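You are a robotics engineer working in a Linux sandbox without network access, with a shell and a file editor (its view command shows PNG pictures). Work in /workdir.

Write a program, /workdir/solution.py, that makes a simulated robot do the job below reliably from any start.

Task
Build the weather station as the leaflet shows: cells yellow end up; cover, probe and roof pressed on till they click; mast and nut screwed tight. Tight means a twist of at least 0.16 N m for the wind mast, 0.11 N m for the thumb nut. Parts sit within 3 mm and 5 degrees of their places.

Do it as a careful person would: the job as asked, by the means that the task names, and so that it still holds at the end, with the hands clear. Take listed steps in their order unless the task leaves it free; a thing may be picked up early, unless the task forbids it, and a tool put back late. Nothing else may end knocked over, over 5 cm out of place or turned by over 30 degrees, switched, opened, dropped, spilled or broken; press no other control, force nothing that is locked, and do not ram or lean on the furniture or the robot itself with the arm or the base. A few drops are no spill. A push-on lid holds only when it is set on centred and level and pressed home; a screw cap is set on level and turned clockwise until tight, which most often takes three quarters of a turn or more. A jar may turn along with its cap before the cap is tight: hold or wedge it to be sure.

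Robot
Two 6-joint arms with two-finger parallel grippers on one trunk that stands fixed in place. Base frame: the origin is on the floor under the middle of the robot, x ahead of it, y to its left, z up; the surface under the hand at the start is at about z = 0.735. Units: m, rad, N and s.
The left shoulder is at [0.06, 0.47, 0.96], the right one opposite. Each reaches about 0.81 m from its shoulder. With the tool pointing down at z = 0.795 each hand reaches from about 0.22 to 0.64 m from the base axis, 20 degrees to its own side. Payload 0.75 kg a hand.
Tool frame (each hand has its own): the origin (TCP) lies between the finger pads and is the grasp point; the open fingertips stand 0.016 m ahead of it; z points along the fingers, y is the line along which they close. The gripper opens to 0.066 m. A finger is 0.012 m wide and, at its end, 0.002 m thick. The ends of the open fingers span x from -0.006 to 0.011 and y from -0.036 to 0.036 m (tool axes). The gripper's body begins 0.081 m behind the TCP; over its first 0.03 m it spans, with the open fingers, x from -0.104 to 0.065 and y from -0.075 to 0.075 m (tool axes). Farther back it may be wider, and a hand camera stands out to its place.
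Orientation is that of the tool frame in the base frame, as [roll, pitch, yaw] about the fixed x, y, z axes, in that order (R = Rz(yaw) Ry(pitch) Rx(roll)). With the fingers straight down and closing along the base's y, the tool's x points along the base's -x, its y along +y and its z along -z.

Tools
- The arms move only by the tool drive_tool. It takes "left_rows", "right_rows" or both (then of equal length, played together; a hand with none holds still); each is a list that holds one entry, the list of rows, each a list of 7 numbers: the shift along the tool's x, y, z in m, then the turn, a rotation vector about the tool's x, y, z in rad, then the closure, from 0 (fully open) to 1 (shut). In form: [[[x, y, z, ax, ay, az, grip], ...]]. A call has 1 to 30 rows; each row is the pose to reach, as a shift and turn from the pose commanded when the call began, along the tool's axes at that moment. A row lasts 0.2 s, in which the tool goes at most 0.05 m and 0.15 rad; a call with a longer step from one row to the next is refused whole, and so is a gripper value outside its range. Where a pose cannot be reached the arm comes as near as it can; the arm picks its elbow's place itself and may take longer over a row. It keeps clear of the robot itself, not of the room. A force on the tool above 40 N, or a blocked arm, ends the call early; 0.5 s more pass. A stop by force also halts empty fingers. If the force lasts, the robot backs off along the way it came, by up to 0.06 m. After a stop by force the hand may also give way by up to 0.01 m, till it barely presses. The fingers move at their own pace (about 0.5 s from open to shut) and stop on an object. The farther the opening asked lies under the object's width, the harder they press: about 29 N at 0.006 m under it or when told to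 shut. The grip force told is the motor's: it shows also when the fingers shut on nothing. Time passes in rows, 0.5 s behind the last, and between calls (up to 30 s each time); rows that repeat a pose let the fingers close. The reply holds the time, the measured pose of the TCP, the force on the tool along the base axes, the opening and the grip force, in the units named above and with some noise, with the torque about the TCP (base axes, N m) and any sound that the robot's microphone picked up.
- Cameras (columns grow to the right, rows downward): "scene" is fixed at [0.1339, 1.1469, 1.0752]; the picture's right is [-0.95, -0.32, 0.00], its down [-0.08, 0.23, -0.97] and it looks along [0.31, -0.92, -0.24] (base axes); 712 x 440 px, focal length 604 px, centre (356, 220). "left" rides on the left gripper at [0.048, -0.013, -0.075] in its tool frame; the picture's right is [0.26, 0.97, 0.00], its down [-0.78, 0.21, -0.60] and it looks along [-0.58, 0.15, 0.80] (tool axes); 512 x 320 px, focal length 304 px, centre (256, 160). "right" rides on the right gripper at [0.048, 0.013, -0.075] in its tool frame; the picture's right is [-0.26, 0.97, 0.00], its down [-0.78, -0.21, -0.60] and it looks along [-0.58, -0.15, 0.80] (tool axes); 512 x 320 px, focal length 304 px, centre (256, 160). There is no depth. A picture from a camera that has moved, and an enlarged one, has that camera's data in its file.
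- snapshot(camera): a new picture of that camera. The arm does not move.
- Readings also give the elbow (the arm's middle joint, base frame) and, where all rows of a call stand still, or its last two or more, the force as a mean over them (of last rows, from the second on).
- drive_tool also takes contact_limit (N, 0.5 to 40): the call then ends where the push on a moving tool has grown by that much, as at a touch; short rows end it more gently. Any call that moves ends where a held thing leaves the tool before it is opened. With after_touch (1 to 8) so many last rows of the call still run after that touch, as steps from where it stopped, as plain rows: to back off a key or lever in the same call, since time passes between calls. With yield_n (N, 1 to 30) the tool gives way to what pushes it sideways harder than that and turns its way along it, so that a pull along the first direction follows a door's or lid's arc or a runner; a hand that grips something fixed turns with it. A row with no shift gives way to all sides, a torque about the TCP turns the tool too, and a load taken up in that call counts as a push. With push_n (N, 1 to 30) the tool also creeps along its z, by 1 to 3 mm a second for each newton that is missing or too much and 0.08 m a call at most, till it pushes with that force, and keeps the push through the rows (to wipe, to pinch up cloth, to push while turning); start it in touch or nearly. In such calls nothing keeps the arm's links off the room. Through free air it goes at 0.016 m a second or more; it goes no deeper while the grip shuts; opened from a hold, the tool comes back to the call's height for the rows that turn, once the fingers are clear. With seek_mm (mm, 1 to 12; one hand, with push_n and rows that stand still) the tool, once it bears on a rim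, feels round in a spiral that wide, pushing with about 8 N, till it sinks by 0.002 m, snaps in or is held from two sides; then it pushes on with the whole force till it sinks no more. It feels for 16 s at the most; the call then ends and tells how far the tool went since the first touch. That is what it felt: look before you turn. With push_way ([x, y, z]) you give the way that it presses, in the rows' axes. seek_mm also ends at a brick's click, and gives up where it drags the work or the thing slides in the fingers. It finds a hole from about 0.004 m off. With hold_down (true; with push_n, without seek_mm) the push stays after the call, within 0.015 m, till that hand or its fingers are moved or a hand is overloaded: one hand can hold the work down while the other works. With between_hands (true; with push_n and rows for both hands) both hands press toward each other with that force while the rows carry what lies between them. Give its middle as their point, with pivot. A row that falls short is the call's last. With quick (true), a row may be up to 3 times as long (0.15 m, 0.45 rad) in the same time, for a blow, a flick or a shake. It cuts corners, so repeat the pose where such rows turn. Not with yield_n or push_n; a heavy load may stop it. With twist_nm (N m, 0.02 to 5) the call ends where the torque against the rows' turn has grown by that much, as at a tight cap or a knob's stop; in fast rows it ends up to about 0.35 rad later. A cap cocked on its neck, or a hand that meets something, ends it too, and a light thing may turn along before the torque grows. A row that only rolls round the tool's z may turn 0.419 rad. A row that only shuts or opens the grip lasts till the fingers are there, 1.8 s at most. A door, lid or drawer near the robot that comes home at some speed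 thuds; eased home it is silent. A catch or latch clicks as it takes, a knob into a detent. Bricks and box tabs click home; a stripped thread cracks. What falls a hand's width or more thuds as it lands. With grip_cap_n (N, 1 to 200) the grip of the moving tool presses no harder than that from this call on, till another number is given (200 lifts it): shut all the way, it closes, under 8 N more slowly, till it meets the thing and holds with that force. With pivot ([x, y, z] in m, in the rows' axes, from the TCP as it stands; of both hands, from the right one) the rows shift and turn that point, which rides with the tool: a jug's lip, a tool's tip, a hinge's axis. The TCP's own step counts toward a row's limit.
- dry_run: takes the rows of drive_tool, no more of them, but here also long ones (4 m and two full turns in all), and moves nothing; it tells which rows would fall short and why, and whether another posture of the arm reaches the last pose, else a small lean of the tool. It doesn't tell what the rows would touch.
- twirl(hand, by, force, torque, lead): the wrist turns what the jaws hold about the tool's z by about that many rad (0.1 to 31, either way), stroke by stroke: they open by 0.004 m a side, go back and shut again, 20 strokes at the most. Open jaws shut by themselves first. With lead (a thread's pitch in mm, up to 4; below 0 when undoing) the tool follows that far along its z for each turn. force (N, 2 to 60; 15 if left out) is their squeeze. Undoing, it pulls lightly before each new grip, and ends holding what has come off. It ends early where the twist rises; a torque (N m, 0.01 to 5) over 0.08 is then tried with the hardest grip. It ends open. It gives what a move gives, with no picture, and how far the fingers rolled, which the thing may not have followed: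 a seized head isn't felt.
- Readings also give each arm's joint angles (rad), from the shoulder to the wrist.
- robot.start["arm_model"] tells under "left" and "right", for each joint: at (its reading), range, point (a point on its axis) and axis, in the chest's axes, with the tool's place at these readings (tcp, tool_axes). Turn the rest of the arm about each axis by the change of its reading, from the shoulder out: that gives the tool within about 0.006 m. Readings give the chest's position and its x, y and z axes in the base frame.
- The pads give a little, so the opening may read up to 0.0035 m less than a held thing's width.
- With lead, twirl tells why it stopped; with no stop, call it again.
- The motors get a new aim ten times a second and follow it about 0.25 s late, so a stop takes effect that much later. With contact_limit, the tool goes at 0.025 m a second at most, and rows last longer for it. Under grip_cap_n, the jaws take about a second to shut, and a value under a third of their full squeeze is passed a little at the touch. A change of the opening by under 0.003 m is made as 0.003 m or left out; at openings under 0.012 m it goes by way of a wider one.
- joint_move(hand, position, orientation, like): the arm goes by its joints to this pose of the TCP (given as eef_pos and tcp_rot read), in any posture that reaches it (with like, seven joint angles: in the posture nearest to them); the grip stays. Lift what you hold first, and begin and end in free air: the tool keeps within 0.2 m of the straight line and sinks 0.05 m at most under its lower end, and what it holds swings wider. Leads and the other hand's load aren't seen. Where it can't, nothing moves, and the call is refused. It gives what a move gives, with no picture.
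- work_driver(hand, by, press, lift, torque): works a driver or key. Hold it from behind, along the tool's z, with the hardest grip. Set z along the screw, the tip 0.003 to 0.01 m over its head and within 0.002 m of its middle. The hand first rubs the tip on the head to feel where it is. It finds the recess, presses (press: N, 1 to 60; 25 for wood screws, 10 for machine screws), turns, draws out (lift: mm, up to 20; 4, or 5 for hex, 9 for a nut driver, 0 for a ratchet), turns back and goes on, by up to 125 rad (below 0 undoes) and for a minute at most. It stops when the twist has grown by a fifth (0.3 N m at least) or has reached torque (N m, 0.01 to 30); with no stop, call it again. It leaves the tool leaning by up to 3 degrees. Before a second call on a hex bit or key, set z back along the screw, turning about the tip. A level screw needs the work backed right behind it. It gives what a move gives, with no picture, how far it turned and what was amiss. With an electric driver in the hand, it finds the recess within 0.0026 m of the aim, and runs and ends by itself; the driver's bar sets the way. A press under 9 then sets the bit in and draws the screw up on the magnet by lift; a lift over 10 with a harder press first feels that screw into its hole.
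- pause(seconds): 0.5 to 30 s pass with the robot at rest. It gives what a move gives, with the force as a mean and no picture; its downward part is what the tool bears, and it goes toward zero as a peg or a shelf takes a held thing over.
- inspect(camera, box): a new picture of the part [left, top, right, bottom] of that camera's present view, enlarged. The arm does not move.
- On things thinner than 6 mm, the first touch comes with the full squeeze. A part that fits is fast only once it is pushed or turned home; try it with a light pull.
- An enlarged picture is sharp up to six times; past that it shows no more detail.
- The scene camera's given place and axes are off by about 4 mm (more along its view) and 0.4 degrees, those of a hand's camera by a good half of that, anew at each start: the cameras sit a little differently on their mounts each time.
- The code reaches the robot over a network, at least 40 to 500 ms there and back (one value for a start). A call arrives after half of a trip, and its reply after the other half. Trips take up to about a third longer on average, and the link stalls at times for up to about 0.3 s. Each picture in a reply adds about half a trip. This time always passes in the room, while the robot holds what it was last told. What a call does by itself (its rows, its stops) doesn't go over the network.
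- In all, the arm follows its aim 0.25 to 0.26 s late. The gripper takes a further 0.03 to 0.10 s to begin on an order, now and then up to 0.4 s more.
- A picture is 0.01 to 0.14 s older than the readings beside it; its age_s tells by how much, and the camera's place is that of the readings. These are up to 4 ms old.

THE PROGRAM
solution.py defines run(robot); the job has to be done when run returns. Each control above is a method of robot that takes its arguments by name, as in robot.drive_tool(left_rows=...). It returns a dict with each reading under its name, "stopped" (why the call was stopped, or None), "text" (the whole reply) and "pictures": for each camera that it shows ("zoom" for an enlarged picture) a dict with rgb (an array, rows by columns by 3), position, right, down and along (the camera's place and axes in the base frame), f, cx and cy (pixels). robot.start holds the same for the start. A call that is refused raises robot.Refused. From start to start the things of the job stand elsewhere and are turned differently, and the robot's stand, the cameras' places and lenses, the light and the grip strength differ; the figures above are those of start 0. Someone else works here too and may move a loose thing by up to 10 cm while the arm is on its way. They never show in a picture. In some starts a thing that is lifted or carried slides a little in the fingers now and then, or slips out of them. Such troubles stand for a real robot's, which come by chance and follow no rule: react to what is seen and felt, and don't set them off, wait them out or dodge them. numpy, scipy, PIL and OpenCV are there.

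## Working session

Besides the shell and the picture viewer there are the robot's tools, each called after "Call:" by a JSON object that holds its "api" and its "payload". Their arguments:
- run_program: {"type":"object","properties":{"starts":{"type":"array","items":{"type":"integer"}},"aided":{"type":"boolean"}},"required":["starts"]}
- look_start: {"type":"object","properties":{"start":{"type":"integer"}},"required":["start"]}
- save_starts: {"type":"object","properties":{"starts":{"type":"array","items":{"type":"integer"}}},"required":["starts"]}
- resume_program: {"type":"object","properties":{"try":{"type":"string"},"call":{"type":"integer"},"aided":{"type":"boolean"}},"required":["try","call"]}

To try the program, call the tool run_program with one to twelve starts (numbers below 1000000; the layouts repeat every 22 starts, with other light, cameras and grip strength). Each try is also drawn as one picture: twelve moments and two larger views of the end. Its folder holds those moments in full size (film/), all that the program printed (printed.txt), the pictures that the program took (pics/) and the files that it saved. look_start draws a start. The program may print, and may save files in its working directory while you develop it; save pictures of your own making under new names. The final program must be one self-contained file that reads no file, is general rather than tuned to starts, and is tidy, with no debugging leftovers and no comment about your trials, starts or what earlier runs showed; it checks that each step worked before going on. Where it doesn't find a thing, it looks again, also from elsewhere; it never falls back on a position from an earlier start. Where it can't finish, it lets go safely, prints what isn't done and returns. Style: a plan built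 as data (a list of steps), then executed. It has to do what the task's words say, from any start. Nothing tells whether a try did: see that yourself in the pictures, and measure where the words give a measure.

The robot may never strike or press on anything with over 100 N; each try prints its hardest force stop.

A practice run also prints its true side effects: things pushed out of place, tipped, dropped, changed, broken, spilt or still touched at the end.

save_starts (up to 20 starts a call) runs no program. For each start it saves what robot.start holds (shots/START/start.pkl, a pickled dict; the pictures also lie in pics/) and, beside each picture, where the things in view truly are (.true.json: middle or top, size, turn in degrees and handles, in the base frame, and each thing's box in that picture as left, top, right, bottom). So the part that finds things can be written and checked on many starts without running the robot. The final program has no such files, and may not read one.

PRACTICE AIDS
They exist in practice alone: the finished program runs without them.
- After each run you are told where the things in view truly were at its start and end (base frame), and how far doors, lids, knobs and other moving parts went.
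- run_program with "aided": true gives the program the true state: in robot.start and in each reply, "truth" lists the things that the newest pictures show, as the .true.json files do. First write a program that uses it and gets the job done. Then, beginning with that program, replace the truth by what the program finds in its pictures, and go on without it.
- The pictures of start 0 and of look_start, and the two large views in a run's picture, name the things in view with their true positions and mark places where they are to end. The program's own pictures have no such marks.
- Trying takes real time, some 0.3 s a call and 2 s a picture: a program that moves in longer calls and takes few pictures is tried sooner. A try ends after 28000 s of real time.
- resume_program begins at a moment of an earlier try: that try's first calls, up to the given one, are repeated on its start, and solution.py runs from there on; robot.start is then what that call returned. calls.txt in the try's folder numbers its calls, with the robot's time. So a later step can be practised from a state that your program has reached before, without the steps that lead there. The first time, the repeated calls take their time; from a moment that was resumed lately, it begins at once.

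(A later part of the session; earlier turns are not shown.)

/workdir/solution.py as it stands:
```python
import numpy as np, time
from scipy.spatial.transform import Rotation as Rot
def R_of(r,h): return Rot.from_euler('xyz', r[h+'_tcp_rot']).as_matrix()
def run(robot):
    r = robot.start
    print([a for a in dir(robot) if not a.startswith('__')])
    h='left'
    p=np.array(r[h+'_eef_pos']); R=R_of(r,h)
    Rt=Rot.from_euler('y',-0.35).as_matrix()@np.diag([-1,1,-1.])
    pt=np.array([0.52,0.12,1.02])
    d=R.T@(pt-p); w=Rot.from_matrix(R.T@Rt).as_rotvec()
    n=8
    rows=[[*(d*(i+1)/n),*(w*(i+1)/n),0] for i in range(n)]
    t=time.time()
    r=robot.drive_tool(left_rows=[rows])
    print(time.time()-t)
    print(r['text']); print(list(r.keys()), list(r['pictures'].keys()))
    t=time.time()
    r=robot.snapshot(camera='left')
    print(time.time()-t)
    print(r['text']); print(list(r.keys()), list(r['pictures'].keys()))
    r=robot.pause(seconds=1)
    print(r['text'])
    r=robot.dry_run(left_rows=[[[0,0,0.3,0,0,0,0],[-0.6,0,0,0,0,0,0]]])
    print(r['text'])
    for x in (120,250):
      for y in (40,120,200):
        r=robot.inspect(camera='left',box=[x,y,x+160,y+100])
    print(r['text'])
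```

View /workdir/pics/leaf.png

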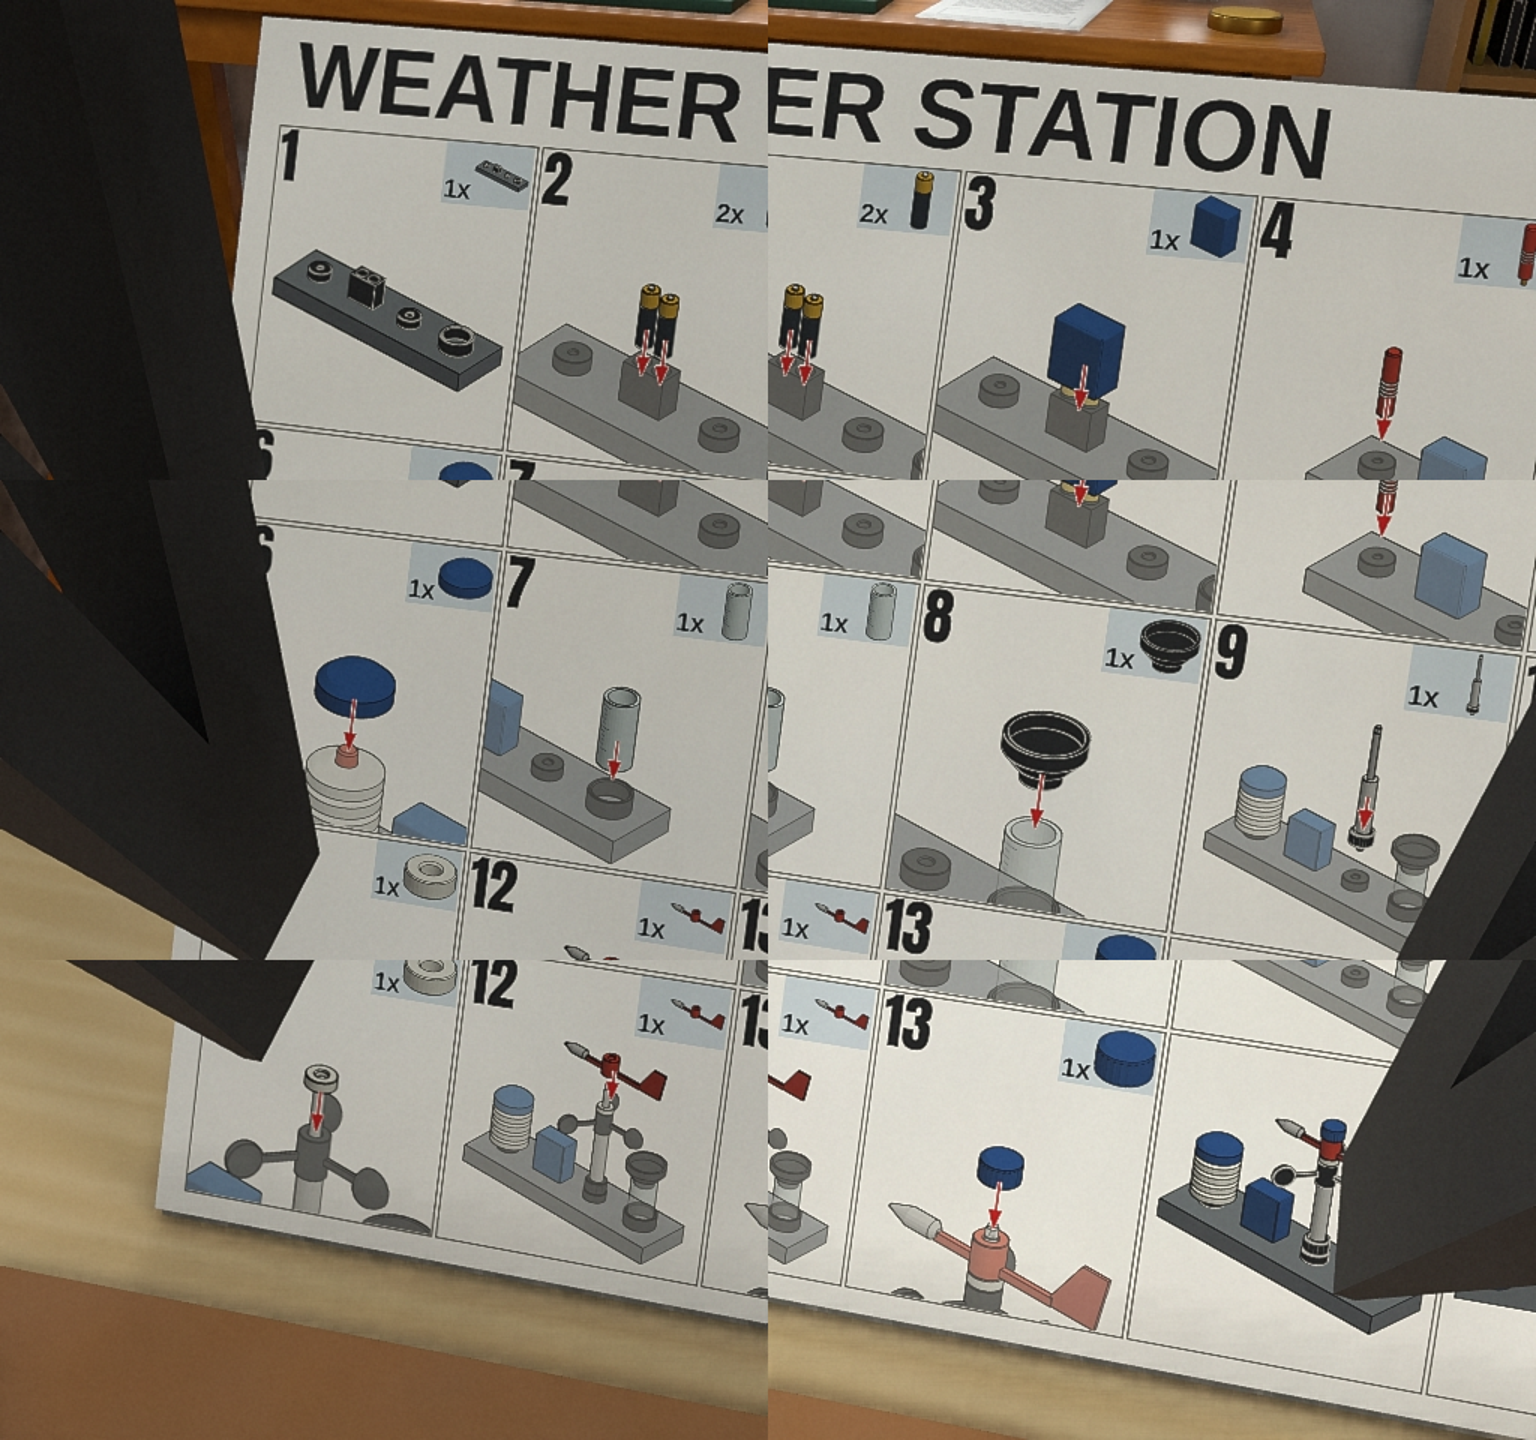

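```bash
cd /workdir; python3 -c "
import cv2, scipy, numpy; print(cv2.__version__, scipy.__version__, numpy.__version__)"; pip list 2>/dev/null | head -30; which gcc g++
cat > t2.py <<'E'
import pickle, numpy as np, json
for s in range(20):
    T={}
    for c in ('scene','left','right'):
        for t in json.load(open(f'shots/{s}/pics/000_{c}.true.json'))['things']:
            T[(t['name'],tuple(t['centre']))]=t
    o=[]
    for k,t in sorted(T.items()):
        c=t['centre']; 
        dl=np.hypot(c[0]-.06,c[1]-.47); dr=np.hypot(c[0]-.06,c[1]+.47)
        if t['name'] in('temperature probe','wind mast') or min(dl,dr)>.6 or t['tilt']>25: o.append(f"{t['name'].split()[-1]} {c[0]:.2f},{c[1]:.3f} L{dl:.2f} R{dr:.2f}"+(f" t{t['tilt']} y{t['yaw']:.0f}" if t['tilt'] else ''))
    print(s,' | '.join(o))
E
python3 t2.py
mkdir -p dev; cat > dev/lib0.py <<'E'
import numpy as np, time, pickle, math
from scipy.spatial.transform import Rotation as Rot
R0=np.diag([-1.,1,-1])
def rz(a): return Rot.from_euler('z',a).as_matrix()
def ry(a): return Rot.from_euler('y',a).as_matrix()
def ori(az,tilt,roll=0): return rz(az)@ry(-tilt)@R0@rz(roll)
SH={'left':np.array([.06,.47,.96]),'right':np.array([.06,-.47,.96])}
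class Dev:
    def __init__(s,robot):
        s.robot=robot; s.r=robot.start; s.log=[('start',{},robot.start)]; s.grip={'left':0,'right':0}
    def call(s,name,**k):
        r=getattr(s.robot,name)(**k)
        if 'left_eef_pos' in r: s.r=r
        s.log.append((name,k,r)); return r
    def pose(s,h): return np.array(s.r[h+'_eef_pos']),Rot.from_euler('xyz',s.r[h+'_tcp_rot']).as_matrix()
    def go(s,h,p,R,grip=None,step=.04,hold=0,**k):
        if grip is not None: s.grip[h]=grip
        p0,Q=s.pose(h)
        d=Q.T@(np.array(p)-p0); w=Rot.from_matrix(Q.T@R).as_rotvec()
        n=max(1,math.ceil(max(np.linalg.norm(d)/step,np.linalg.norm(w)/.14)))
        if n+hold>30:
            s.go(h,p0+Q@d/2,Q@Rot.from_rotvec(w/2).as_matrix(),step=step,**k)
            return s.go(h,p,R,step=step,hold=hold,**k)
        rows=[[*(d*(i+1)/n),*(w*(i+1)/n),s.grip[h]] for i in range(n)]
        rows+=[rows[-1]]*hold
        return s.call('drive_tool',**{h+'_rows':[rows]},**k)
    def az(s,h,p): return math.atan2(p[1]-SH[h][1],p[0]-SH[h][0])
    def save(s,name='log.pkl'): pickle.dump(s.log,open(name,'wb'))
E
cat > dev/e1.py <<'E'
def run(robot):
    import os; print(os.getcwd())
    D=Dev(robot)
    rng=np.random.default_rng(0)
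    D.go('right',[0.3,-0.4,1.05],ori(0,0))
    for h in ('left','right'):
        sg=1 if h=='left' else -1
        n=0
        while n<36:
            p=np.array([rng.uniform(.3,.58),(rng.uniform(.0,.45) if h=='left' else rng.uniform(-.35,.05)),rng.uniform(.88,1.05) if h=='left' else rng.uniform(.97,1.08)])
            if h=='left' and p[1]<0.1: p[2]=max(p[2],.98)
            tgt=np.array([.68,.13])+rng.uniform(-.1,.1,2)
            az=math.atan2(*(tgt-p[:2])[::-1]); t=rng.uniform(-.1,.5)
            a0=D.az(h,p)
            R=rz(a0)@ry(-t)@rz(az-a0)@R0
            W=p-.2*R[:,2]
            if np.linalg.norm(W-SH[h])>.595: continue
            n+=1
            r=D.go(h,p,R,hold=3)
            q,Q=D.pose(h)
            print(h,np.round(p,3),np.round((q-p)*1000,1),np.round(np.degrees(Rot.from_matrix(Q@R.T).as_rotvec()),2),r[h+'_ft_force'],r[h+'_torque'],r['stopped'])
            D.call('snapshot',camera=h)
        D.go(h,[0.3,sg*0.4,1.05],ori(0,0))
    D.save()
E
cat dev/lib0.py dev/e1.py > solution.py
```

```text
4.12.0 1.16.1 2.3.5
0 cover 0.55,0.616 L0.51 R1.19 t90 y-40 | rotor 0.68,-0.259 L0.95 R0.65 | cell 0.61,0.104 L0.66 R0.80 | ring 0.54,-0.285 L0.89 R0.51 t40 y-169 | probe 0.63,0.365 L0.58 R1.01 | mast 0.54,-0.075 L0.73 R0.62 | vane 0.65,-0.026 L0.77 R0.73
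1 cover 0.65,0.488 L0.59 R1.13 t90 y38 | louvre 0.65,0.201 L0.64 R0.89 | ring 0.57,-0.082 L0.75 R0.64 | probe 0.63,0.315 L0.59 R0.97 | mast 0.54,-0.125 L0.76 R0.59
2 cover 0.58,0.314 L0.54 R0.94 t90 y98 | rotor 0.65,-0.340 L1.00 R0.60 t7 y10 | cell 0.69,0.356 L0.64 R1.04 | roof 0.67,0.540 L0.61 R1.18 t15 y-112 | probe 0.63,0.315 L0.59 R0.97 | mast 0.54,-0.125 L0.76 R0.59 | vane 0.61,-0.229 L0.89 R0.61
3 cover 0.69,0.418 L0.63 R1.09 t90 y-114 | rotor 0.69,-0.322 L1.01 R0.65 | probe 0.63,0.265 L0.61 R0.93 | mast 0.54,-0.175 L0.80 R0.56 | vane 0.65,-0.126 L0.84 R0.68
4 cover 0.53,0.519 L0.47 R1.09 t90 y-121 | rotor 0.67,-0.363 L1.03 R0.62 | louvre 0.69,0.512 L0.64 R1.17 | louvre 0.70,0.394 L0.64 R1.07 t17 y1 | probe 0.63,0.265 L0.61 R0.93 | mast 0.54,-0.175 L0.80 R0.56 | vane 0.64,0.072 L0.70 R0.79
5 cover 0.63,0.377 L0.57 R1.02 t90 y-27 | probe 0.63,0.165 L0.65 R0.85 | mast 0.54,-0.275 L0.89 R0.52 | vane 0.64,-0.065 L0.79 R0.70
6 cover 0.67,0.443 L0.61 R1.10 t90 y173 | rotor 0.68,-0.351 L1.03 R0.63 | louvre 0.69,0.327 L0.65 R1.02 t20 y176 | ring 0.63,-0.196 L0.88 R0.63 | probe 0.63,0.265 L0.61 R0.93 | mast 0.54,-0.175 L0.80 R0.56
7 cover 0.57,0.488 L0.51 R1.09 t106 y-176 | rotor 0.69,-0.405 L1.08 R0.64 t7 y-114 | probe 0.63,0.265 L0.61 R0.93 | mast 0.54,-0.175 L0.80 R0.56 | vane 0.65,-0.126 L0.84 R0.68
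8 cover 0.58,0.510 L0.53 R1.11 t101 y157 | louvre 0.68,0.504 L0.62 R1.16 t11 y178 | louvre 0.69,0.376 L0.64 R1.06 t19 y161 | probe 0.63,0.265 L0.61 R0.93 | mast 0.54,-0.175 L0.80 R0.56 | vane 0.63,0.037 L0.72 R0.77
9 cover 0.68,0.520 L0.62 R1.17 t90 y-120 | rotor 0.68,-0.239 L0.94 R0.66 | funnel 0.63,-0.130 L0.83 R0.67 | louvre 0.63,0.068 L0.69 R0.78 | probe 0.63,0.315 L0.59 R0.97 | base 0.54,0.100 L0.61 R0.75 | mast 0.54,-0.125 L0.76 R0.59
10 cover 0.45,0.518 L0.40 R1.06 t90 y-97 | cell 0.63,0.208 L0.63 R0.89 | louvre 0.64,0.132 L0.67 R0.84 | probe 0.63,0.265 L0.61 R0.93 | mast 0.54,-0.175 L0.80 R0.56 | vane 0.65,-0.126 L0.84 R0.68
11 cover 0.73,0.420 L0.67 R1.11 t90 y139 | rotor 0.67,-0.347 L1.02 R0.62 | funnel 0.54,-0.417 L1.01 R0.48 t59 y-15 | probe 0.68,0.265 L0.65 R0.96 | mast 0.59,-0.175 L0.83 R0.61 | vane 0.70,-0.192 L0.92 R0.70
12 cover 0.64,0.204 L0.64 R0.89 t90 y49 | probe 0.63,0.265 L0.61 R0.93 | mast 0.54,-0.175 L0.80 R0.56 | vane 0.65,-0.126 L0.84 R0.68
13 cover 0.54,0.345 L0.50 R0.95 t90 y-62 | cell 0.66,0.328 L0.62 R1.00 | funnel 0.36,-0.178 L0.71 R0.42 t59 y15 | louvre 0.64,0.186 L0.65 R0.88 | ring 0.59,-0.148 L0.81 R0.62 | probe 0.63,0.315 L0.59 R0.97 | mast 0.54,-0.125 L0.76 R0.59 | vane 0.65,-0.076 L0.80 R0.71
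14 cover 0.70,0.260 L0.67 R0.97 t104 y96 | cell 0.36,0.191 L0.41 R0.72 t90 y90 | probe 0.63,0.165 L0.65 R0.85 | mast 0.54,-0.275 L0.89 R0.52 | vane 0.65,-0.226 L0.91 R0.63
15 cover 0.56,0.282 L0.54 R0.90 t90 y151 | rotor 0.73,-0.348 L1.05 R0.68 | louvre 0.74,0.477 L0.69 R1.17 t16 y135 | probe 0.68,0.265 L0.65 R0.96 | mast 0.59,-0.175 L0.83 R0.61
16 cover 0.74,0.453 L0.68 R1.15 t90 y72 | rotor 0.74,-0.420 L1.12 R0.69 | louvre 0.50,-0.007 L0.65 R0.64 | louvre 0.63,0.235 L0.62 R0.91 | probe 0.68,0.215 L0.67 R0.92 | mast 0.59,-0.225 L0.87 R0.58 | vane 0.69,-0.176 L0.91 R0.70
17 cover 0.44,0.236 L0.45 R0.80 t90 y-153 | rotor 0.68,-0.367 L1.04 R0.63 | probe 0.63,0.265 L0.61 R0.93 | mast 0.54,-0.175 L0.80 R0.56 | vane 0.65,-0.126 L0.84 R0.68
18 cover 0.56,0.274 L0.53 R0.89 t90 y-88 | rotor 0.67,-0.326 L1.00 R0.63 | cell 0.66,0.507 L0.60 R1.14 t90 y-180 | tube 0.35,-0.019 L0.57 R0.54 t90 y85 | probe 0.63,0.265 L0.61 R0.93 | mast 0.54,-0.175 L0.80 R0.56 | vane 0.65,-0.126 L0.84 R0.68
19 cover 0.47,0.205 L0.49 R0.79 t90 y94 | rotor 0.70,-0.339 L1.03 R0.65 | cell 0.67,0.429 L0.61 R1.08 | louvre 0.68,0.371 L0.63 R1.05 | probe 0.63,0.265 L0.61 R0.93 | mast 0.54,-0.175 L0.80 R0.56 | vane 0.65,-0.126 L0.84 R0.68which: no gcc in (/usr/local/sbin:/usr/local/bin:/usr/sbin:/usr/bin:/sbin:/bin)
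which: no g++ in (/usr/local/sbin:/usr/local/bin:/usr/sbin:/usr/bin:/sbin:/bin)
```

Call:
{"api": "run_program", "payload": {"starts": [0,1], "aided": true}}

```text
start 0: the program ran to its end; ended at 173 s after 147 calls; force stops 0; side effects: none; picture: runs/004_start0/film.png
truly, at the start (base frame, m): penlight cell middle [0.611, 0.104, 0.769], turned 56.0 degrees; penlight cell middle [0.583, 0.55, 0.769], turned -136.0 degrees; shield louvre middle [0.386, 0.139, 0.75], turned 74.0 degrees; shield louvre middle [0.378, 0.513, 0.748], turned 134.0 degrees; shield louvre middle [0.437, 0.35, 0.75], turned -40.0 degrees; shield louvre middle [0.49, 0.538, 0.75], turned -93.0 degrees; rain tube middle [0.448, 0.035, 0.779], turned -173.0 degrees; rain funnel middle [0.408, -0.314, 0.751], turned 87.0 degrees; cup rotor middle [0.675, -0.259, 0.759], turned 128.0 degrees; spacer ring middle [0.54, -0.285, 0.745], turned -169.0 degrees; wind vane middle [0.645, -0.026, 0.764], turned -90.0 degrees; cell cover middle [0.548, 0.616, 0.754], turned -40.0 degrees; temperature probe middle [0.63, 0.365, 0.786], turned -90.0 degrees; shield roof middle [0.557, 0.361, 0.753], turned 121.0 degrees; wind mast middle [0.54, -0.075, 0.834], turned -90.0 degrees; thumb nut middle [0.396, -0.06, 0.752], turned 40.0 degrees
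truly, at the end (base frame, m): penlight cell middle [0.611, 0.104, 0.769], turned 56.0 degrees; penlight cell middle [0.583, 0.55, 0.769], turned -136.0 degrees; shield louvre middle [0.386, 0.139, 0.75], turned 74.0 degrees; shield louvre middle [0.378, 0.513, 0.748], turned 134.0 degrees; shield louvre middle [0.437, 0.35, 0.75], turned -40.0 degrees; shield louvre middle [0.49, 0.538, 0.75], turned -93.0 degrees; rain tube middle [0.448, 0.035, 0.779], turned -173.0 degrees; rain funnel middle [0.408, -0.314, 0.751], turned 87.0 degrees; cup rotor middle [0.675, -0.259, 0.759], turned 128.0 degrees; spacer ring middle [0.54, -0.285, 0.745], turned -169.0 degrees; wind vane middle [0.645, -0.026, 0.764], turned -90.0 degrees; cell cover middle [0.548, 0.616, 0.754], turned -40.0 degrees; temperature probe middle [0.63, 0.365, 0.786], turned -90.0 degrees; shield roof middle [0.557, 0.361, 0.753], turned 121.0 degrees; wind mast middle [0.54, -0.075, 0.834], turned -90.0 degrees; thumb nut middle [0.396, -0.06, 0.752], turned 40.0 degrees
   1.041] [ 1.5  0.3 -0.6] [-0.22 -0.43  0.62] [-11.0, -15.7, -7.7] [0.29, -0.07, 0.04] None
right [ 0.446 -0.179  0.974] [-0.6  1.  -7.4] [-0.18  0.98 -0.63] [14.8, 11.6, 2.1] [-0.11, 0.3, -0.07] None
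right [ 0.51  -0.315  1.017] [ 1.8 -0.7 -0. ] [ 0.18  0.08 -0.07] [13.7, 5.2, 2.6] [-0.22, 0.23, 0.03] None
right [ 0.327 -0.348  1.006] [0.7 0.  5.6] [ 0.51 -1.09  0.49] [7.7, 3.0, 1.9] [0.12, -0.24, 0.01] None
right [ 0.348 -0.115  1.075] [-3.5 -2.4 -2.7] [-0.61  0.06 -0.21] [-7.9, -10.5, -6.7] [0.13, -0.29, 0.04] None
right [ 0.448 -0.259  1.056] [ 3.6  1.7 -3.7] [ 0.33  0.53 -0.3 ] [10.3, 6.0, 4.7] [-0.25, 0.19, -0.05] None
right [ 0.488 -0.046  0.982] [-1.7  3.   3.6] [-0.41 -0.13  0.73] [-4.6, -4.9, 0.0] [0.0, 0.18, 0.04] None
right [ 0.364 -0.072  1.047] [ 1.3  0.1 -9.6] [-0.56  0.16 -0.7 ] [11.1, 13.3, 3.0] [-0.05, 0.16, 0.0] None
right [ 0.356 -0.095  1.057] [-3.6 -3.9  8.7] [ 0.71 -0.63  0.53] [-9.0, -10.9, -6.1] [0.06, -0.16, -0.02] None
right [ 0.319 -0.041  1.06 ] [-1.1 -0.1 -0.4] [-0.27  0.33  0.37] [-10.2, -14.3, -6.8] [-0.29, 0.09, -0.04] None
right [ 0.401 -0.119  1.028] [ 3.2  1.4 -9.2] [-0.4   0.44 -0.8 ] [11.5, 12.0, 3.8] [-0.29, 0.14, -0.03] None
right [ 0.456 -0.195  1.039] [-3.1 -0.8  7.1] [ 1.   -0.33  0.16] [-11.6, -8.3, -5.5] [0.2, -0.19, -0.04] None
right [ 0.453 -0.105  1.037] [ -0.3   1.9 -10.2] [-0.77  0.75  0.42] [13.5, 11.8, 3.2] [-0.08, 0.28, -0.01] None
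right [ 0.303 -0.157  0.99 ] [2.7 0.9 4. ] [ 0.11 -0.66 -0.14] [7.8, 9.5, 1.5] [-0.18, 0.24, -0.07] None
right [ 0.469 -0.144  1.062] [-2.5 -3.4  5.7] [ 0.54 -0.03 -0.35] [-10.3, -8.1, -6.7] [0.24, -0.18, -0.04] None
right [ 0.423 -0.041  1.025] [ 1.2 -1.3 -1.1] [-0.35 -0.37  0.63] [-14.0, -15.6, -7.3] [0.2, -0.22, 0.01] None
right [ 0.34  -0.345  1.018] [ 0.2  5.  -2.8] [ 0.62  0.11 -0.48] [9.1, 5.2, 1.9] [0.16, -0.27, -0.01] None
right [ 0.343 -0.27   1.018] [-2.2 -1.5  0.9] [-0.38  0.39  0.07] [8.3, 5.1, 3.4] [-0.08, 0.32, -0.02] None
right [ 0.379 -0.058  1.033] [-0.1 -2.8  0.6] [-0.11 -0.7  -0.01] [-11.3, -14.3, -6.5] [0.15, -0.3, 0.03] None
right [ 0.386 -0.257  1.042] [ 3.5  3.2 -4.2] [ 0.31  0.9  -0.46] [11.2, 7.7, 2.5] [0.16, -0.12, -0.03] None
right [ 0.334 -0.319  1.029] [-0.4  1.1  0.8] [ 0.36 -0.52  0.25] [9.2, 5.2, 2.2] [0.2, -0.18, -0.03] None
right [ 0.405 -0.161  0.994] [-3.  -6.1  0.7] [-0.62  0.28  0.27] [-9.4, -9.6, -1.9] [-0.1, 0.28, 0.03] None
right [ 0.56  -0.183  1.012] [-3.   1.5 -0.7] [ 0.16 -0.07 -0.49] [-17.1, -9.1, -4.8] [-0.07, -0.1, -0.04] None

start 1: the program ran to its end; ended at 192 s after 147 calls; force stops 0; side effects: none; picture: runs/004_start1/film.png
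truly, at the start (base frame, m): penlight cell middle [0.395, 0.259, 0.769], turned 74.0 degrees; penlight cell middle [0.569, 0.558, 0.76], turned 159.0 degrees; shield louvre middle [0.416, 0.045, 0.75], turned 174.0 degrees; shield louvre middle [0.345, 0.44, 0.741], turned -166.0 degrees; shield louvre middle [0.645, 0.201, 0.75], turned -153.0 degrees; shield louvre middle [0.521, 0.35, 0.75], turned 7.0 degrees; rain tube middle [0.412, 0.208, 0.779], turned -162.0 degrees; rain funnel middle [0.404, -0.12, 0.76], turned -62.0 degrees; cup rotor middle [0.62, -0.267, 0.759], turned 93.0 degrees; spacer ring middle [0.571, -0.082, 0.748], turned 6.0 degrees; wind vane middle [0.567, -0.175, 0.764], turned -178.0 degrees; cell cover middle [0.65, 0.488, 0.758], turned 38.0 degrees; temperature probe middle [0.63, 0.315, 0.786], turned -90.0 degrees; shield roof middle [0.509, 0.484, 0.753], turned 59.0 degrees; wind mast middle [0.54, -0.125, 0.834], turned -90.0 degrees; thumb nut middle [0.404, -0.361, 0.743], turned -176.0 degrees
truly, at the end (base frame, m): penlight cell middle [0.395, 0.259, 0.769], turned 74.0 degrees; penlight cell middle [0.569, 0.558, 0.76], turned 159.0 degrees; shield louvre middle [0.416, 0.045, 0.75], turned 174.0 degrees; shield louvre middle [0.345, 0.44, 0.741], turned -166.0 degrees; shield louvre middle [0.645, 0.201, 0.75], turned -153.0 degrees; shield louvre middle [0.521, 0.35, 0.75], turned 7.0 degrees; rain tube middle [0.412, 0.208, 0.779], turned -162.0 degrees; rain funnel middle [0.404, -0.12, 0.76], turned -62.0 degrees; cup rotor middle [0.62, -0.267, 0.759], turned 93.0 degrees; wind vane middle [0.567, -0.175, 0.764], turned -178.0 degrees; cell cover middle [0.65, 0.488, 0.758], turned 38.0 degrees; temperature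 probe middle [0.63, 0.315, 0.786], turned -90.0 degrees; shield roof middle [0.509, 0.484, 0.753], turned 59.0 degrees; wind mast middle [0.54, -0.125, 0.834], turned -90.0 degrees; thumb nut middle [0.404, -0.361, 0.743], turned -176.0 degrees
365 -0.05   1.041] [-3.3 -0.7  0.7] [-0.33 -0.46  0.55] [-9.8, -14.1, -6.9] [0.21, -0.18, -0.01] None
right [ 0.446 -0.179  0.974] [ 3.8 -0.2 -7. ] [ 0.04  1.07 -0.57] [11.2, 7.7, 2.7] [-0.16, 0.26, -0.02] None
right [ 0.51  -0.315  1.017] [-0.1 -0.8 -1.3] [0.11 0.22 0.08] [12.5, 4.0, 2.0] [-0.17, 0.23, 0.0] None
right [ 0.327 -0.348  1.006] [-1.2  1.   3.6] [ 0.27 -1.    0.16] [8.5, 2.2, 1.6] [0.19, -0.21, 0.0] None
right [ 0.348 -0.115  1.075] [ 0.  -3.6 -1.1] [-0.38 -0.27  0.12] [-7.2, -8.9, -6.3] [0.15, -0.23, 0.03] None
right [ 0.448 -0.259  1.056] [ 1.4  1.6 -2. ] [ 0.28  0.73 -0.44] [1.3, 1.7, -0.4] [0.05, 0.05, 0.0] None
right [ 0.488 -0.046  0.982] [-4.9 -0.1  2. ] [-0.23 -0.28  0.45] [-15.9, -15.4, -6.1] [0.26, -0.14, 0.02] None
right [ 0.364 -0.072  1.047] [  5.    1.8 -10.7] [-1.15  0.52 -0.27] [9.5, 12.1, 1.8] [-0.09, 0.03, -0.05] None
right [ 0.356 -0.095  1.057] [-3.5 -1.5  9.8] [ 1.02 -0.87  0.47] [-9.0, -12.5, -7.4] [0.19, -0.26, -0.01] None
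right [ 0.319 -0.041  1.06 ] [-1.8 -0.1  0.1] [-0.29  0.39 -0.04] [-7.8, -14.3, -5.6] [-0.26, 0.15, 0.08] None
right [ 0.401 -0.119  1.028] [ 3.1  1.1 -8.3] [-0.25  0.6  -0.45] [11.9, 11.3, 3.4] [-0.26, 0.14, 0.01] None
right [ 0.456 -0.195  1.039] [-0.4  0.1  5.9] [ 0.9  -0.63 -0.21] [-11.6, -7.4, -6.1] [0.24, -0.17, 0.03] None
right [ 0.453 -0.105  1.037] [ 1.8  3.3 -9.7] [-0.92  0.74  0.37] [11.8, 12.2, 2.7] [-0.26, 0.17, 0.0] None
right [ 0.303 -0.157  0.99 ] [-1.7 -1.9  4.3] [ 0.19 -0.6   0.2 ] [7.5, 8.6, 1.2] [-0.17, 0.28, 0.0] None
right [ 0.469 -0.144  1.062] [-2.3 -1.4  3.9] [ 0.61  0.04 -0.35] [-9.2, -8.5, -5.4] [0.27, -0.19, 0.0] None
right [ 0.423 -0.041  1.025] [ 0.9 -2.5  1.7] [-0.35 -0.37  0.29] [-12.6, -14.2, -7.0] [0.18, -0.24, 0.02] None
right [ 0.34  -0.345  1.018] [ 2.2  1.9 -4.7] [0.67 0.36 0.  ] [7.8, 3.8, 0.8] [0.03, -0.18, -0.02] None
right [ 0.343 -0.27   1.018] [-1.  -0.7 -1.4] [-0.64  0.12  0.05] [8.1, 6.4, 1.9] [-0.11, 0.26, -0.02] None
right [ 0.379 -0.058  1.033] [-0.4 -0.1  5. ] [ 0.05 -0.37 -0.03] [-9.4, -13.5, -7.0] [0.18, -0.26, 0.01] None
right [ 0.386 -0.257  1.042] [ 2.2  1.8 -4.6] [ 0.22  0.49 -0.14] [8.0, 5.7, 0.9] [0.18, -0.11, -0.02] None
right [ 0.334 -0.319  1.029] [-0.6  0.3  0.4] [ 0.19 -0.23 -0.16] [9.5, 5.8, 0.6] [0.23, -0.24, -0.03] None
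right [ 0.405 -0.161  0.994] [-4.3 -3.3  2.4] [-0.18  0.07  0.28] [-7.3, -8.0, -2.2] [-0.11, 0.29, 0.02] None
right [ 0.56  -0.183  1.012] [ 1.8  0.4 -1.1] [ 0.18 -0.01 -0.42] [-16.1, -9.6, -5.8] [0.03, -0.3, -0.03] None
```

```bash
cd /workdir; grep -o '{"name": "[a-z ]*base[^}]*}' shots/*/pics/*.true.json; ls runs/004_start0; head -3 runs/004_start0/printed.txt; python3 -c "
from PIL import Image; import numpy as np,glob
f=sorted(glob.glob('runs/004_start0/pics/*left.png'))[1:13]
a=[np.array(Image.open(x)) for x in f]
im=np.vstack([np.hstack(a[i:i+3]) for i in range(0,9,3)])
Image.fromarray(im).save('pics/a.png')"
```

```text
shots/9/pics/000_left.true.json:{"name": "weather station base", "centre": [0.54, 0.1, 0.774], "size": [0.3, 0.085, 0.06], "yaw": -90.0, "tilt": 0, "foot_top_z": [0.744, 0.804], "box": [109, 135, 300, 225]}
shots/9/pics/000_right.true.json:{"name": "weather station base", "centre": [0.54, 0.1, 0.774], "size": [0.3, 0.085, 0.06], "yaw": -90.0, "tilt": 0, "foot_top_z": [0.744, 0.804], "box": [326, 68, 512, 176]}
shots/9/pics/000_scene.true.json:{"name": "weather station base", "centre": [0.54, 0.1, 0.774], "size": [0.3, 0.085, 0.06], "yaw": -90.0, "tilt": 0, "foot_top_z": [0.744, 0.804], "box": [300, 188, 396, 271]}
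calls.txt
film
film.png
log.pkl
pics
printed.txt
solution.py
/workdir/runs/004_start0
left [0.478 0.121 0.887] [-0.   3.9 -0.2] [ 0.22 -0.14  0.12] [-2.1, 2.8, 2.6] [0.16, 0.34, 0.03] None
left [0.47  0.328 0.972] [  0.5  -4.3 -11.4] [-0.17  1.47  0.17] [0.0, 0.1, -6.9] [-0.22, -0.32, 0.04] None
```

View /workdir/pics/a.png

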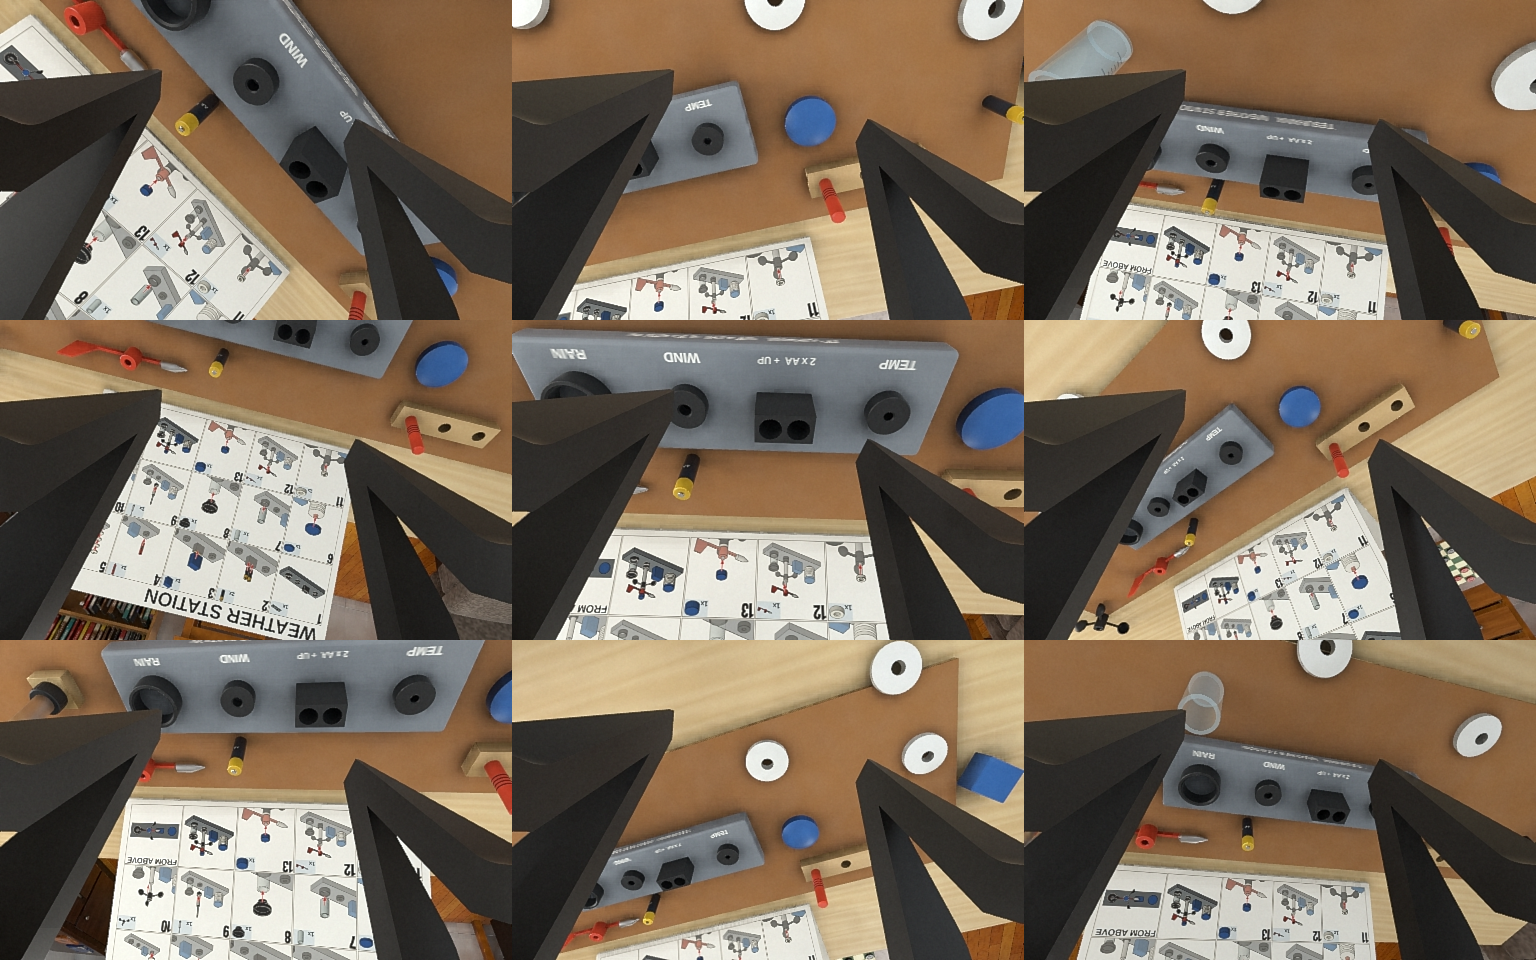

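```bash
cd /workdir; cat > dev/sfm.py <<'E'
import sys,pickle,numpy as np,cv2
from scipy.spatial.transform import Rotation as Rot
from scipy.optimize import least_squares
from scipy.sparse import lil_matrix
run=sys.argv[1]
log=pickle.load(open(run+'/log.pkl','rb'))
V=[];last=None
for n,k,r in log:
    if 'left_eef_pos' in r: last=r
    if n=='snapshot':
        h=k['camera']; p=r['pictures'][h]
        V.append(dict(h=h,pic=p,r=last,C=np.array(p['position']),R=np.array([p['right'],p['down'],p['along']]).T,truth=r.get('truth')))
for v in V:
    u,s,vt=np.linalg.svd(v['R']); v['R']=u@vt
mask={}
for h in('left','right'):
    a=np.array([v['pic']['rgb'].max(2) for v in V if v['h']==h]); m=np.percentile(a,80,axis=0)<95
    mask[h]=cv2.dilate(m.astype(np.uint8),np.ones((9,9)))==0
sift=cv2.SIFT_create(contrastThreshold=.03)
for v in V:
    g=cv2.resize(cv2.cvtColor(v['pic']['rgb'],cv2.COLOR_RGB2GRAY),None,fx=2,fy=2,interpolation=cv2.INTER_CUBIC)
    kp,d=sift.detectAndCompute(g,cv2.resize(mask[v['h']].astype(np.uint8),None,fx=2,fy=2,interpolation=0))
    uv=(np.array([k.pt for k in kp])+.5-.25)/2   # continuous coords, pixel edge at 0
    v['uv']=(uv-[256,160])/v['pic']['f']; v['d']=d
par={}
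def find(a):
    while par.setdefault(a,a)!=a: par[a]=par[par[a]]; a=par[a]
    return a
bf=cv2.BFMatcher()
for i,a in enumerate(V):
    for j in range(i):
        b=V[j]
        if a['R'][:,2]@b['R'][:,2]<.85: continue
        m=[x for x,y in bf.knnMatch(a['d'],b['d'],k=2) if x.distance<.65*y.distance]
        if len(m)<20: continue
        A=a['uv'][[x.queryIdx for x in m]];B=b['uv'][[x.trainIdx for x in m]]
        E,inl=cv2.findEssentialMat(A,B,np.eye(3),cv2.RANSAC,.999,.7/304)
        if inl is None or inl.sum()<15: continue
        for x,o in zip(m,inl.ravel()):
            if o: par[find((i,x.queryIdx))]=find((j,x.trainIdx))
T={}
for a in list(par): T.setdefault(find(a),[]).append(a)
T=[t for t in T.values() if len(t)>=4 and len({a for a,b in t})==len(t)]
def tri(t,Rs,Cs):
    A=np.zeros((3,3));b=np.zeros(3)
    for i,k in t:
        d=Rs[i]@np.r_[V[i]['uv'][k],1];d/=np.linalg.norm(d);M=np.eye(3)-np.outer(d,d);A+=M;b+=M@Cs[i]
    return np.linalg.solve(A,b)
Rs=np.array([v['R'] for v in V]);Cs=np.array([v['C'] for v in V])
X=np.array([tri(t,Rs,Cs) for t in T]); ok=(X[:,2]>.65)&(X[:,2]<1.1)&(X[:,0]>.3)&(X[:,0]<1.1)
T=[t for t,o in zip(T,ok) if o];X=X[ok]
I=np.array([i for t in T for i,k in t]);J=np.array([j for j,t in enumerate(T) for _ in t]);U=np.array([V[i]['uv'][k] for t in T for i,k in t])
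n=len(V);m=len(T);print(n,m,len(I))
R=Rs.copy();C=Cs.copy()
def skew(v):
    S=np.zeros(v.shape[:-1]+(3,3));S[...,0,1]=-v[...,2];S[...,0,2]=v[...,1];S[...,1,0]=v[...,2];S[...,1,2]=-v[...,0];S[...,2,0]=-v[...,1];S[...,2,1]=v[...,0];return S
for it in range(40):
    d=X[J]-C[I];c=np.einsum('nji,nj->ni',R[I],d);e=(c[:,:2]/c[:,2:]-U)*304
    en=np.linalg.norm(e,axis=1);sc=max(.4,10*.75**it);w=1/(1+(en/sc)**2)/.3**2
    P=np.zeros((len(I),2,3));P[:,0,0]=P[:,1,1]=1/c[:,2];P[:,:,2]=-c[:,:2]/c[:,2:]**2;P*=304
    JX=P@R[I].transpose(0,2,1);Jc=np.concatenate([-JX,JX@skew(d)],2)
    H=np.zeros((n,6,6));g=np.zeros((n,6));np.add.at(H,I,Jc.transpose(0,2,1)@Jc*w[:,None,None]);np.add.at(g,I,np.einsum('nki,nk->ni',Jc,e)*w[:,None])
    pw=np.r_[[1/.02**2]*3,[1/.2**2]*3];H+=np.diag(pw);g+=pw*np.c_[C-Cs,Rot.from_matrix(R@Rs.transpose(0,2,1)).as_rotvec()]
    HX=np.zeros((m,3,3))+np.eye(3)*100;gX=np.zeros((m,3));np.add.at(HX,J,JX.transpose(0,2,1)@JX*w[:,None,None]);np.add.at(gX,J,np.einsum('nki,nk->ni',JX,e)*w[:,None])
    W=np.zeros((n,m,6,3));W[I,J]=Jc.transpose(0,2,1)@JX*w[:,None,None]
    Hi=np.linalg.inv(HX);Y=(W@Hi).transpose(0,2,1,3).reshape(6*n,-1);Wf=W.transpose(0,2,1,3).reshape(6*n,-1)
    S=-Y@Wf.T
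    for i in range(n):S[6*i:6*i+6,6*i:6*i+6]+=H[i]
    dc=-np.linalg.solve(S,g.ravel()-Y@gX.ravel());dX=-np.einsum('mij,mj->mi',Hi,gX+(Wf.T@dc).reshape(m,3))
    dc=dc.reshape(n,6);C+=dc[:,:3];R=Rot.from_rotvec(dc[:,3:]).as_matrix()@R;X+=dX
print('median px',np.median(en),(en<1).mean())
out=[]
for i,v in enumerate(V):
    k=((I==i)&(en<1)).sum()
    out.append(dict(h=v['h'],n=k,R=R[i],C=C[i],Rs=Rs[i],Cs=Cs[i],r=v['r'],H=H[i],pic=v['pic']))
pickle.dump((out,X),open(run+'/sfm.pkl','wb'))
if len(sys.argv)>2:
  for o in out[::3]:
    h=o['h'];print(h,o['n'],np.round(o['r'][h+'_joint angles'],2),np.round((o['C']-o['Cs'])*1e3,1),np.round(np.degrees(Rot.from_matrix(o['R']@o['Rs'].T).as_rotvec()),2))
E
python3 dev/sfm.py runs/004_start0 v;python3 dev/sfm.py runs/004_start1
```

```text
72 2590 26743
median px 0.1913092185874688 0.9464532774931758
left 217 [ 0.69  0.46  0.    1.57 -0.    0.66  1.29] [-3.6 -5.3 -5.1] [ 3.25 -0.8  -3.39]
left 463 [0.62 0.29 0.   1.23 0.   1.32 0.6 ] [-1.7 -1.2 -2.1] [ 3.19 -0.35 -2.26]
left 392 [ 0.66  0.38  0.    1.44 -0.01  1.06  0.4 ] [-1.1 -1.1 -1.2] [ 3.06 -0.23 -3.02]
left 453 [ 0.83  0.39  0.    1.35 -0.    1.11  0.83] [-1.2 -1.9 -2. ] [ 2.89 -0.89 -2.83]
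left 462 [ 0.48  0.51  0.    1.05 -0.01  1.22 -0.08] [-1.6 -0.6 -1.3] [ 3.47  0.34 -2.28]
left 194 [ 0.12 -0.26  0.    1.96 -0.    1.39 -0.55] [-2.3  0.6  3.9] [ 2.72  1.76 -2.72]
left 368 [0.49 0.66 0.   0.66 0.   1.89 0.11] [-1.7 -2.1  1.2] [ 2.53  0.71 -1.63]
left 329 [0.43 0.44 0.   1.45 0.01 0.99 0.02] [-1.8 -0.5 -1.5] [ 3.12  0.56 -3.26]
left 420 [ 0.09 -0.18  0.    2.    0.01  0.91 -0.97] [-1.3  0.7  1.5] [ 3.45  1.83 -3.04]
left 362 [ 0.18 -0.12  0.    1.99  0.    1.03 -0.7 ] [-0.8  1.3  2. ] [ 3.06  1.59 -3.26]
left 416 [ 0.46  0.09  0.    1.58 -0.    1.15 -0.36] [-0.4  0.8  0.4] [ 3.39  0.49 -2.64]
left 480 [0.65 0.4  0.   1.28 0.01 1.11 0.59] [-1.7 -1.6 -3.2] [ 3.26 -0.48 -2.63]
right 166 [ 0.7   0.38  0.    1.16 -0.    1.71 -0.27] [1.5 2.1 0.6] [-3.21 -2.22 -2.23]
right 596 [ 0.56  0.62  0.    0.61 -0.    1.52 -0.43] [0.2 3.3 1. ] [-1.81 -0.71 -2.95]
right 569 [ 0.62  0.66  0.    0.92  0.    1.17 -0.36] [ 0.1  2.8 -0.3] [-1.87 -0.85 -1.86]
right 358 [ 0.38  0.35  0.    1.27 -0.    1.09 -1.13] [2.2 2.5 2.2] [-1.87 -0.42 -1.63]
right 376 [ 0.45  0.19  0.    1.25  0.    1.56 -0.77] [2.9 0.7 2.7] [-2.74 -1.   -2.48]
right 415 [ 0.33  0.11  0.    1.64  0.    0.92 -0.87] [2.9 0.6 1.6] [-1.77 -0.29 -1.18]
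right 406 [ 0.49  0.15  0.    1.43  0.01  1.35 -0.68] [2.3 0.  1.9] [-2.48 -1.   -2.04]
right 271 [ 0.9   0.43  0.    0.94 -0.    1.78  0.45] [ 0.5  1.5 -1.4] [-2.52 -2.39 -2.76]
right 411 [ 0.6   0.36  0.    1.13  0.01  1.56 -0.28] [1.5 2.2 1. ] [-2.84 -1.47 -2.42]
right 582 [ 0.67  0.24  0.    1.3   0.01  1.13 -0.07] [ 0.9  0.7 -0.3] [-1.72 -0.81 -1.89]
right 473 [ 0.62 -0.26  0.    2.03  0.    1.01 -0.17] [ 3.3 -3.5  0.2] [-1.94 -0.95 -1.3 ]
right 38 [ 0.5  -0.1   0.    1.79  0.    1.53 -0.57] [ 3.3 -0.6  3.1] [-3.54 -1.61 -1.83]
72 2414 24456
median px 0.18969213924847061 0.9481926725547922
```

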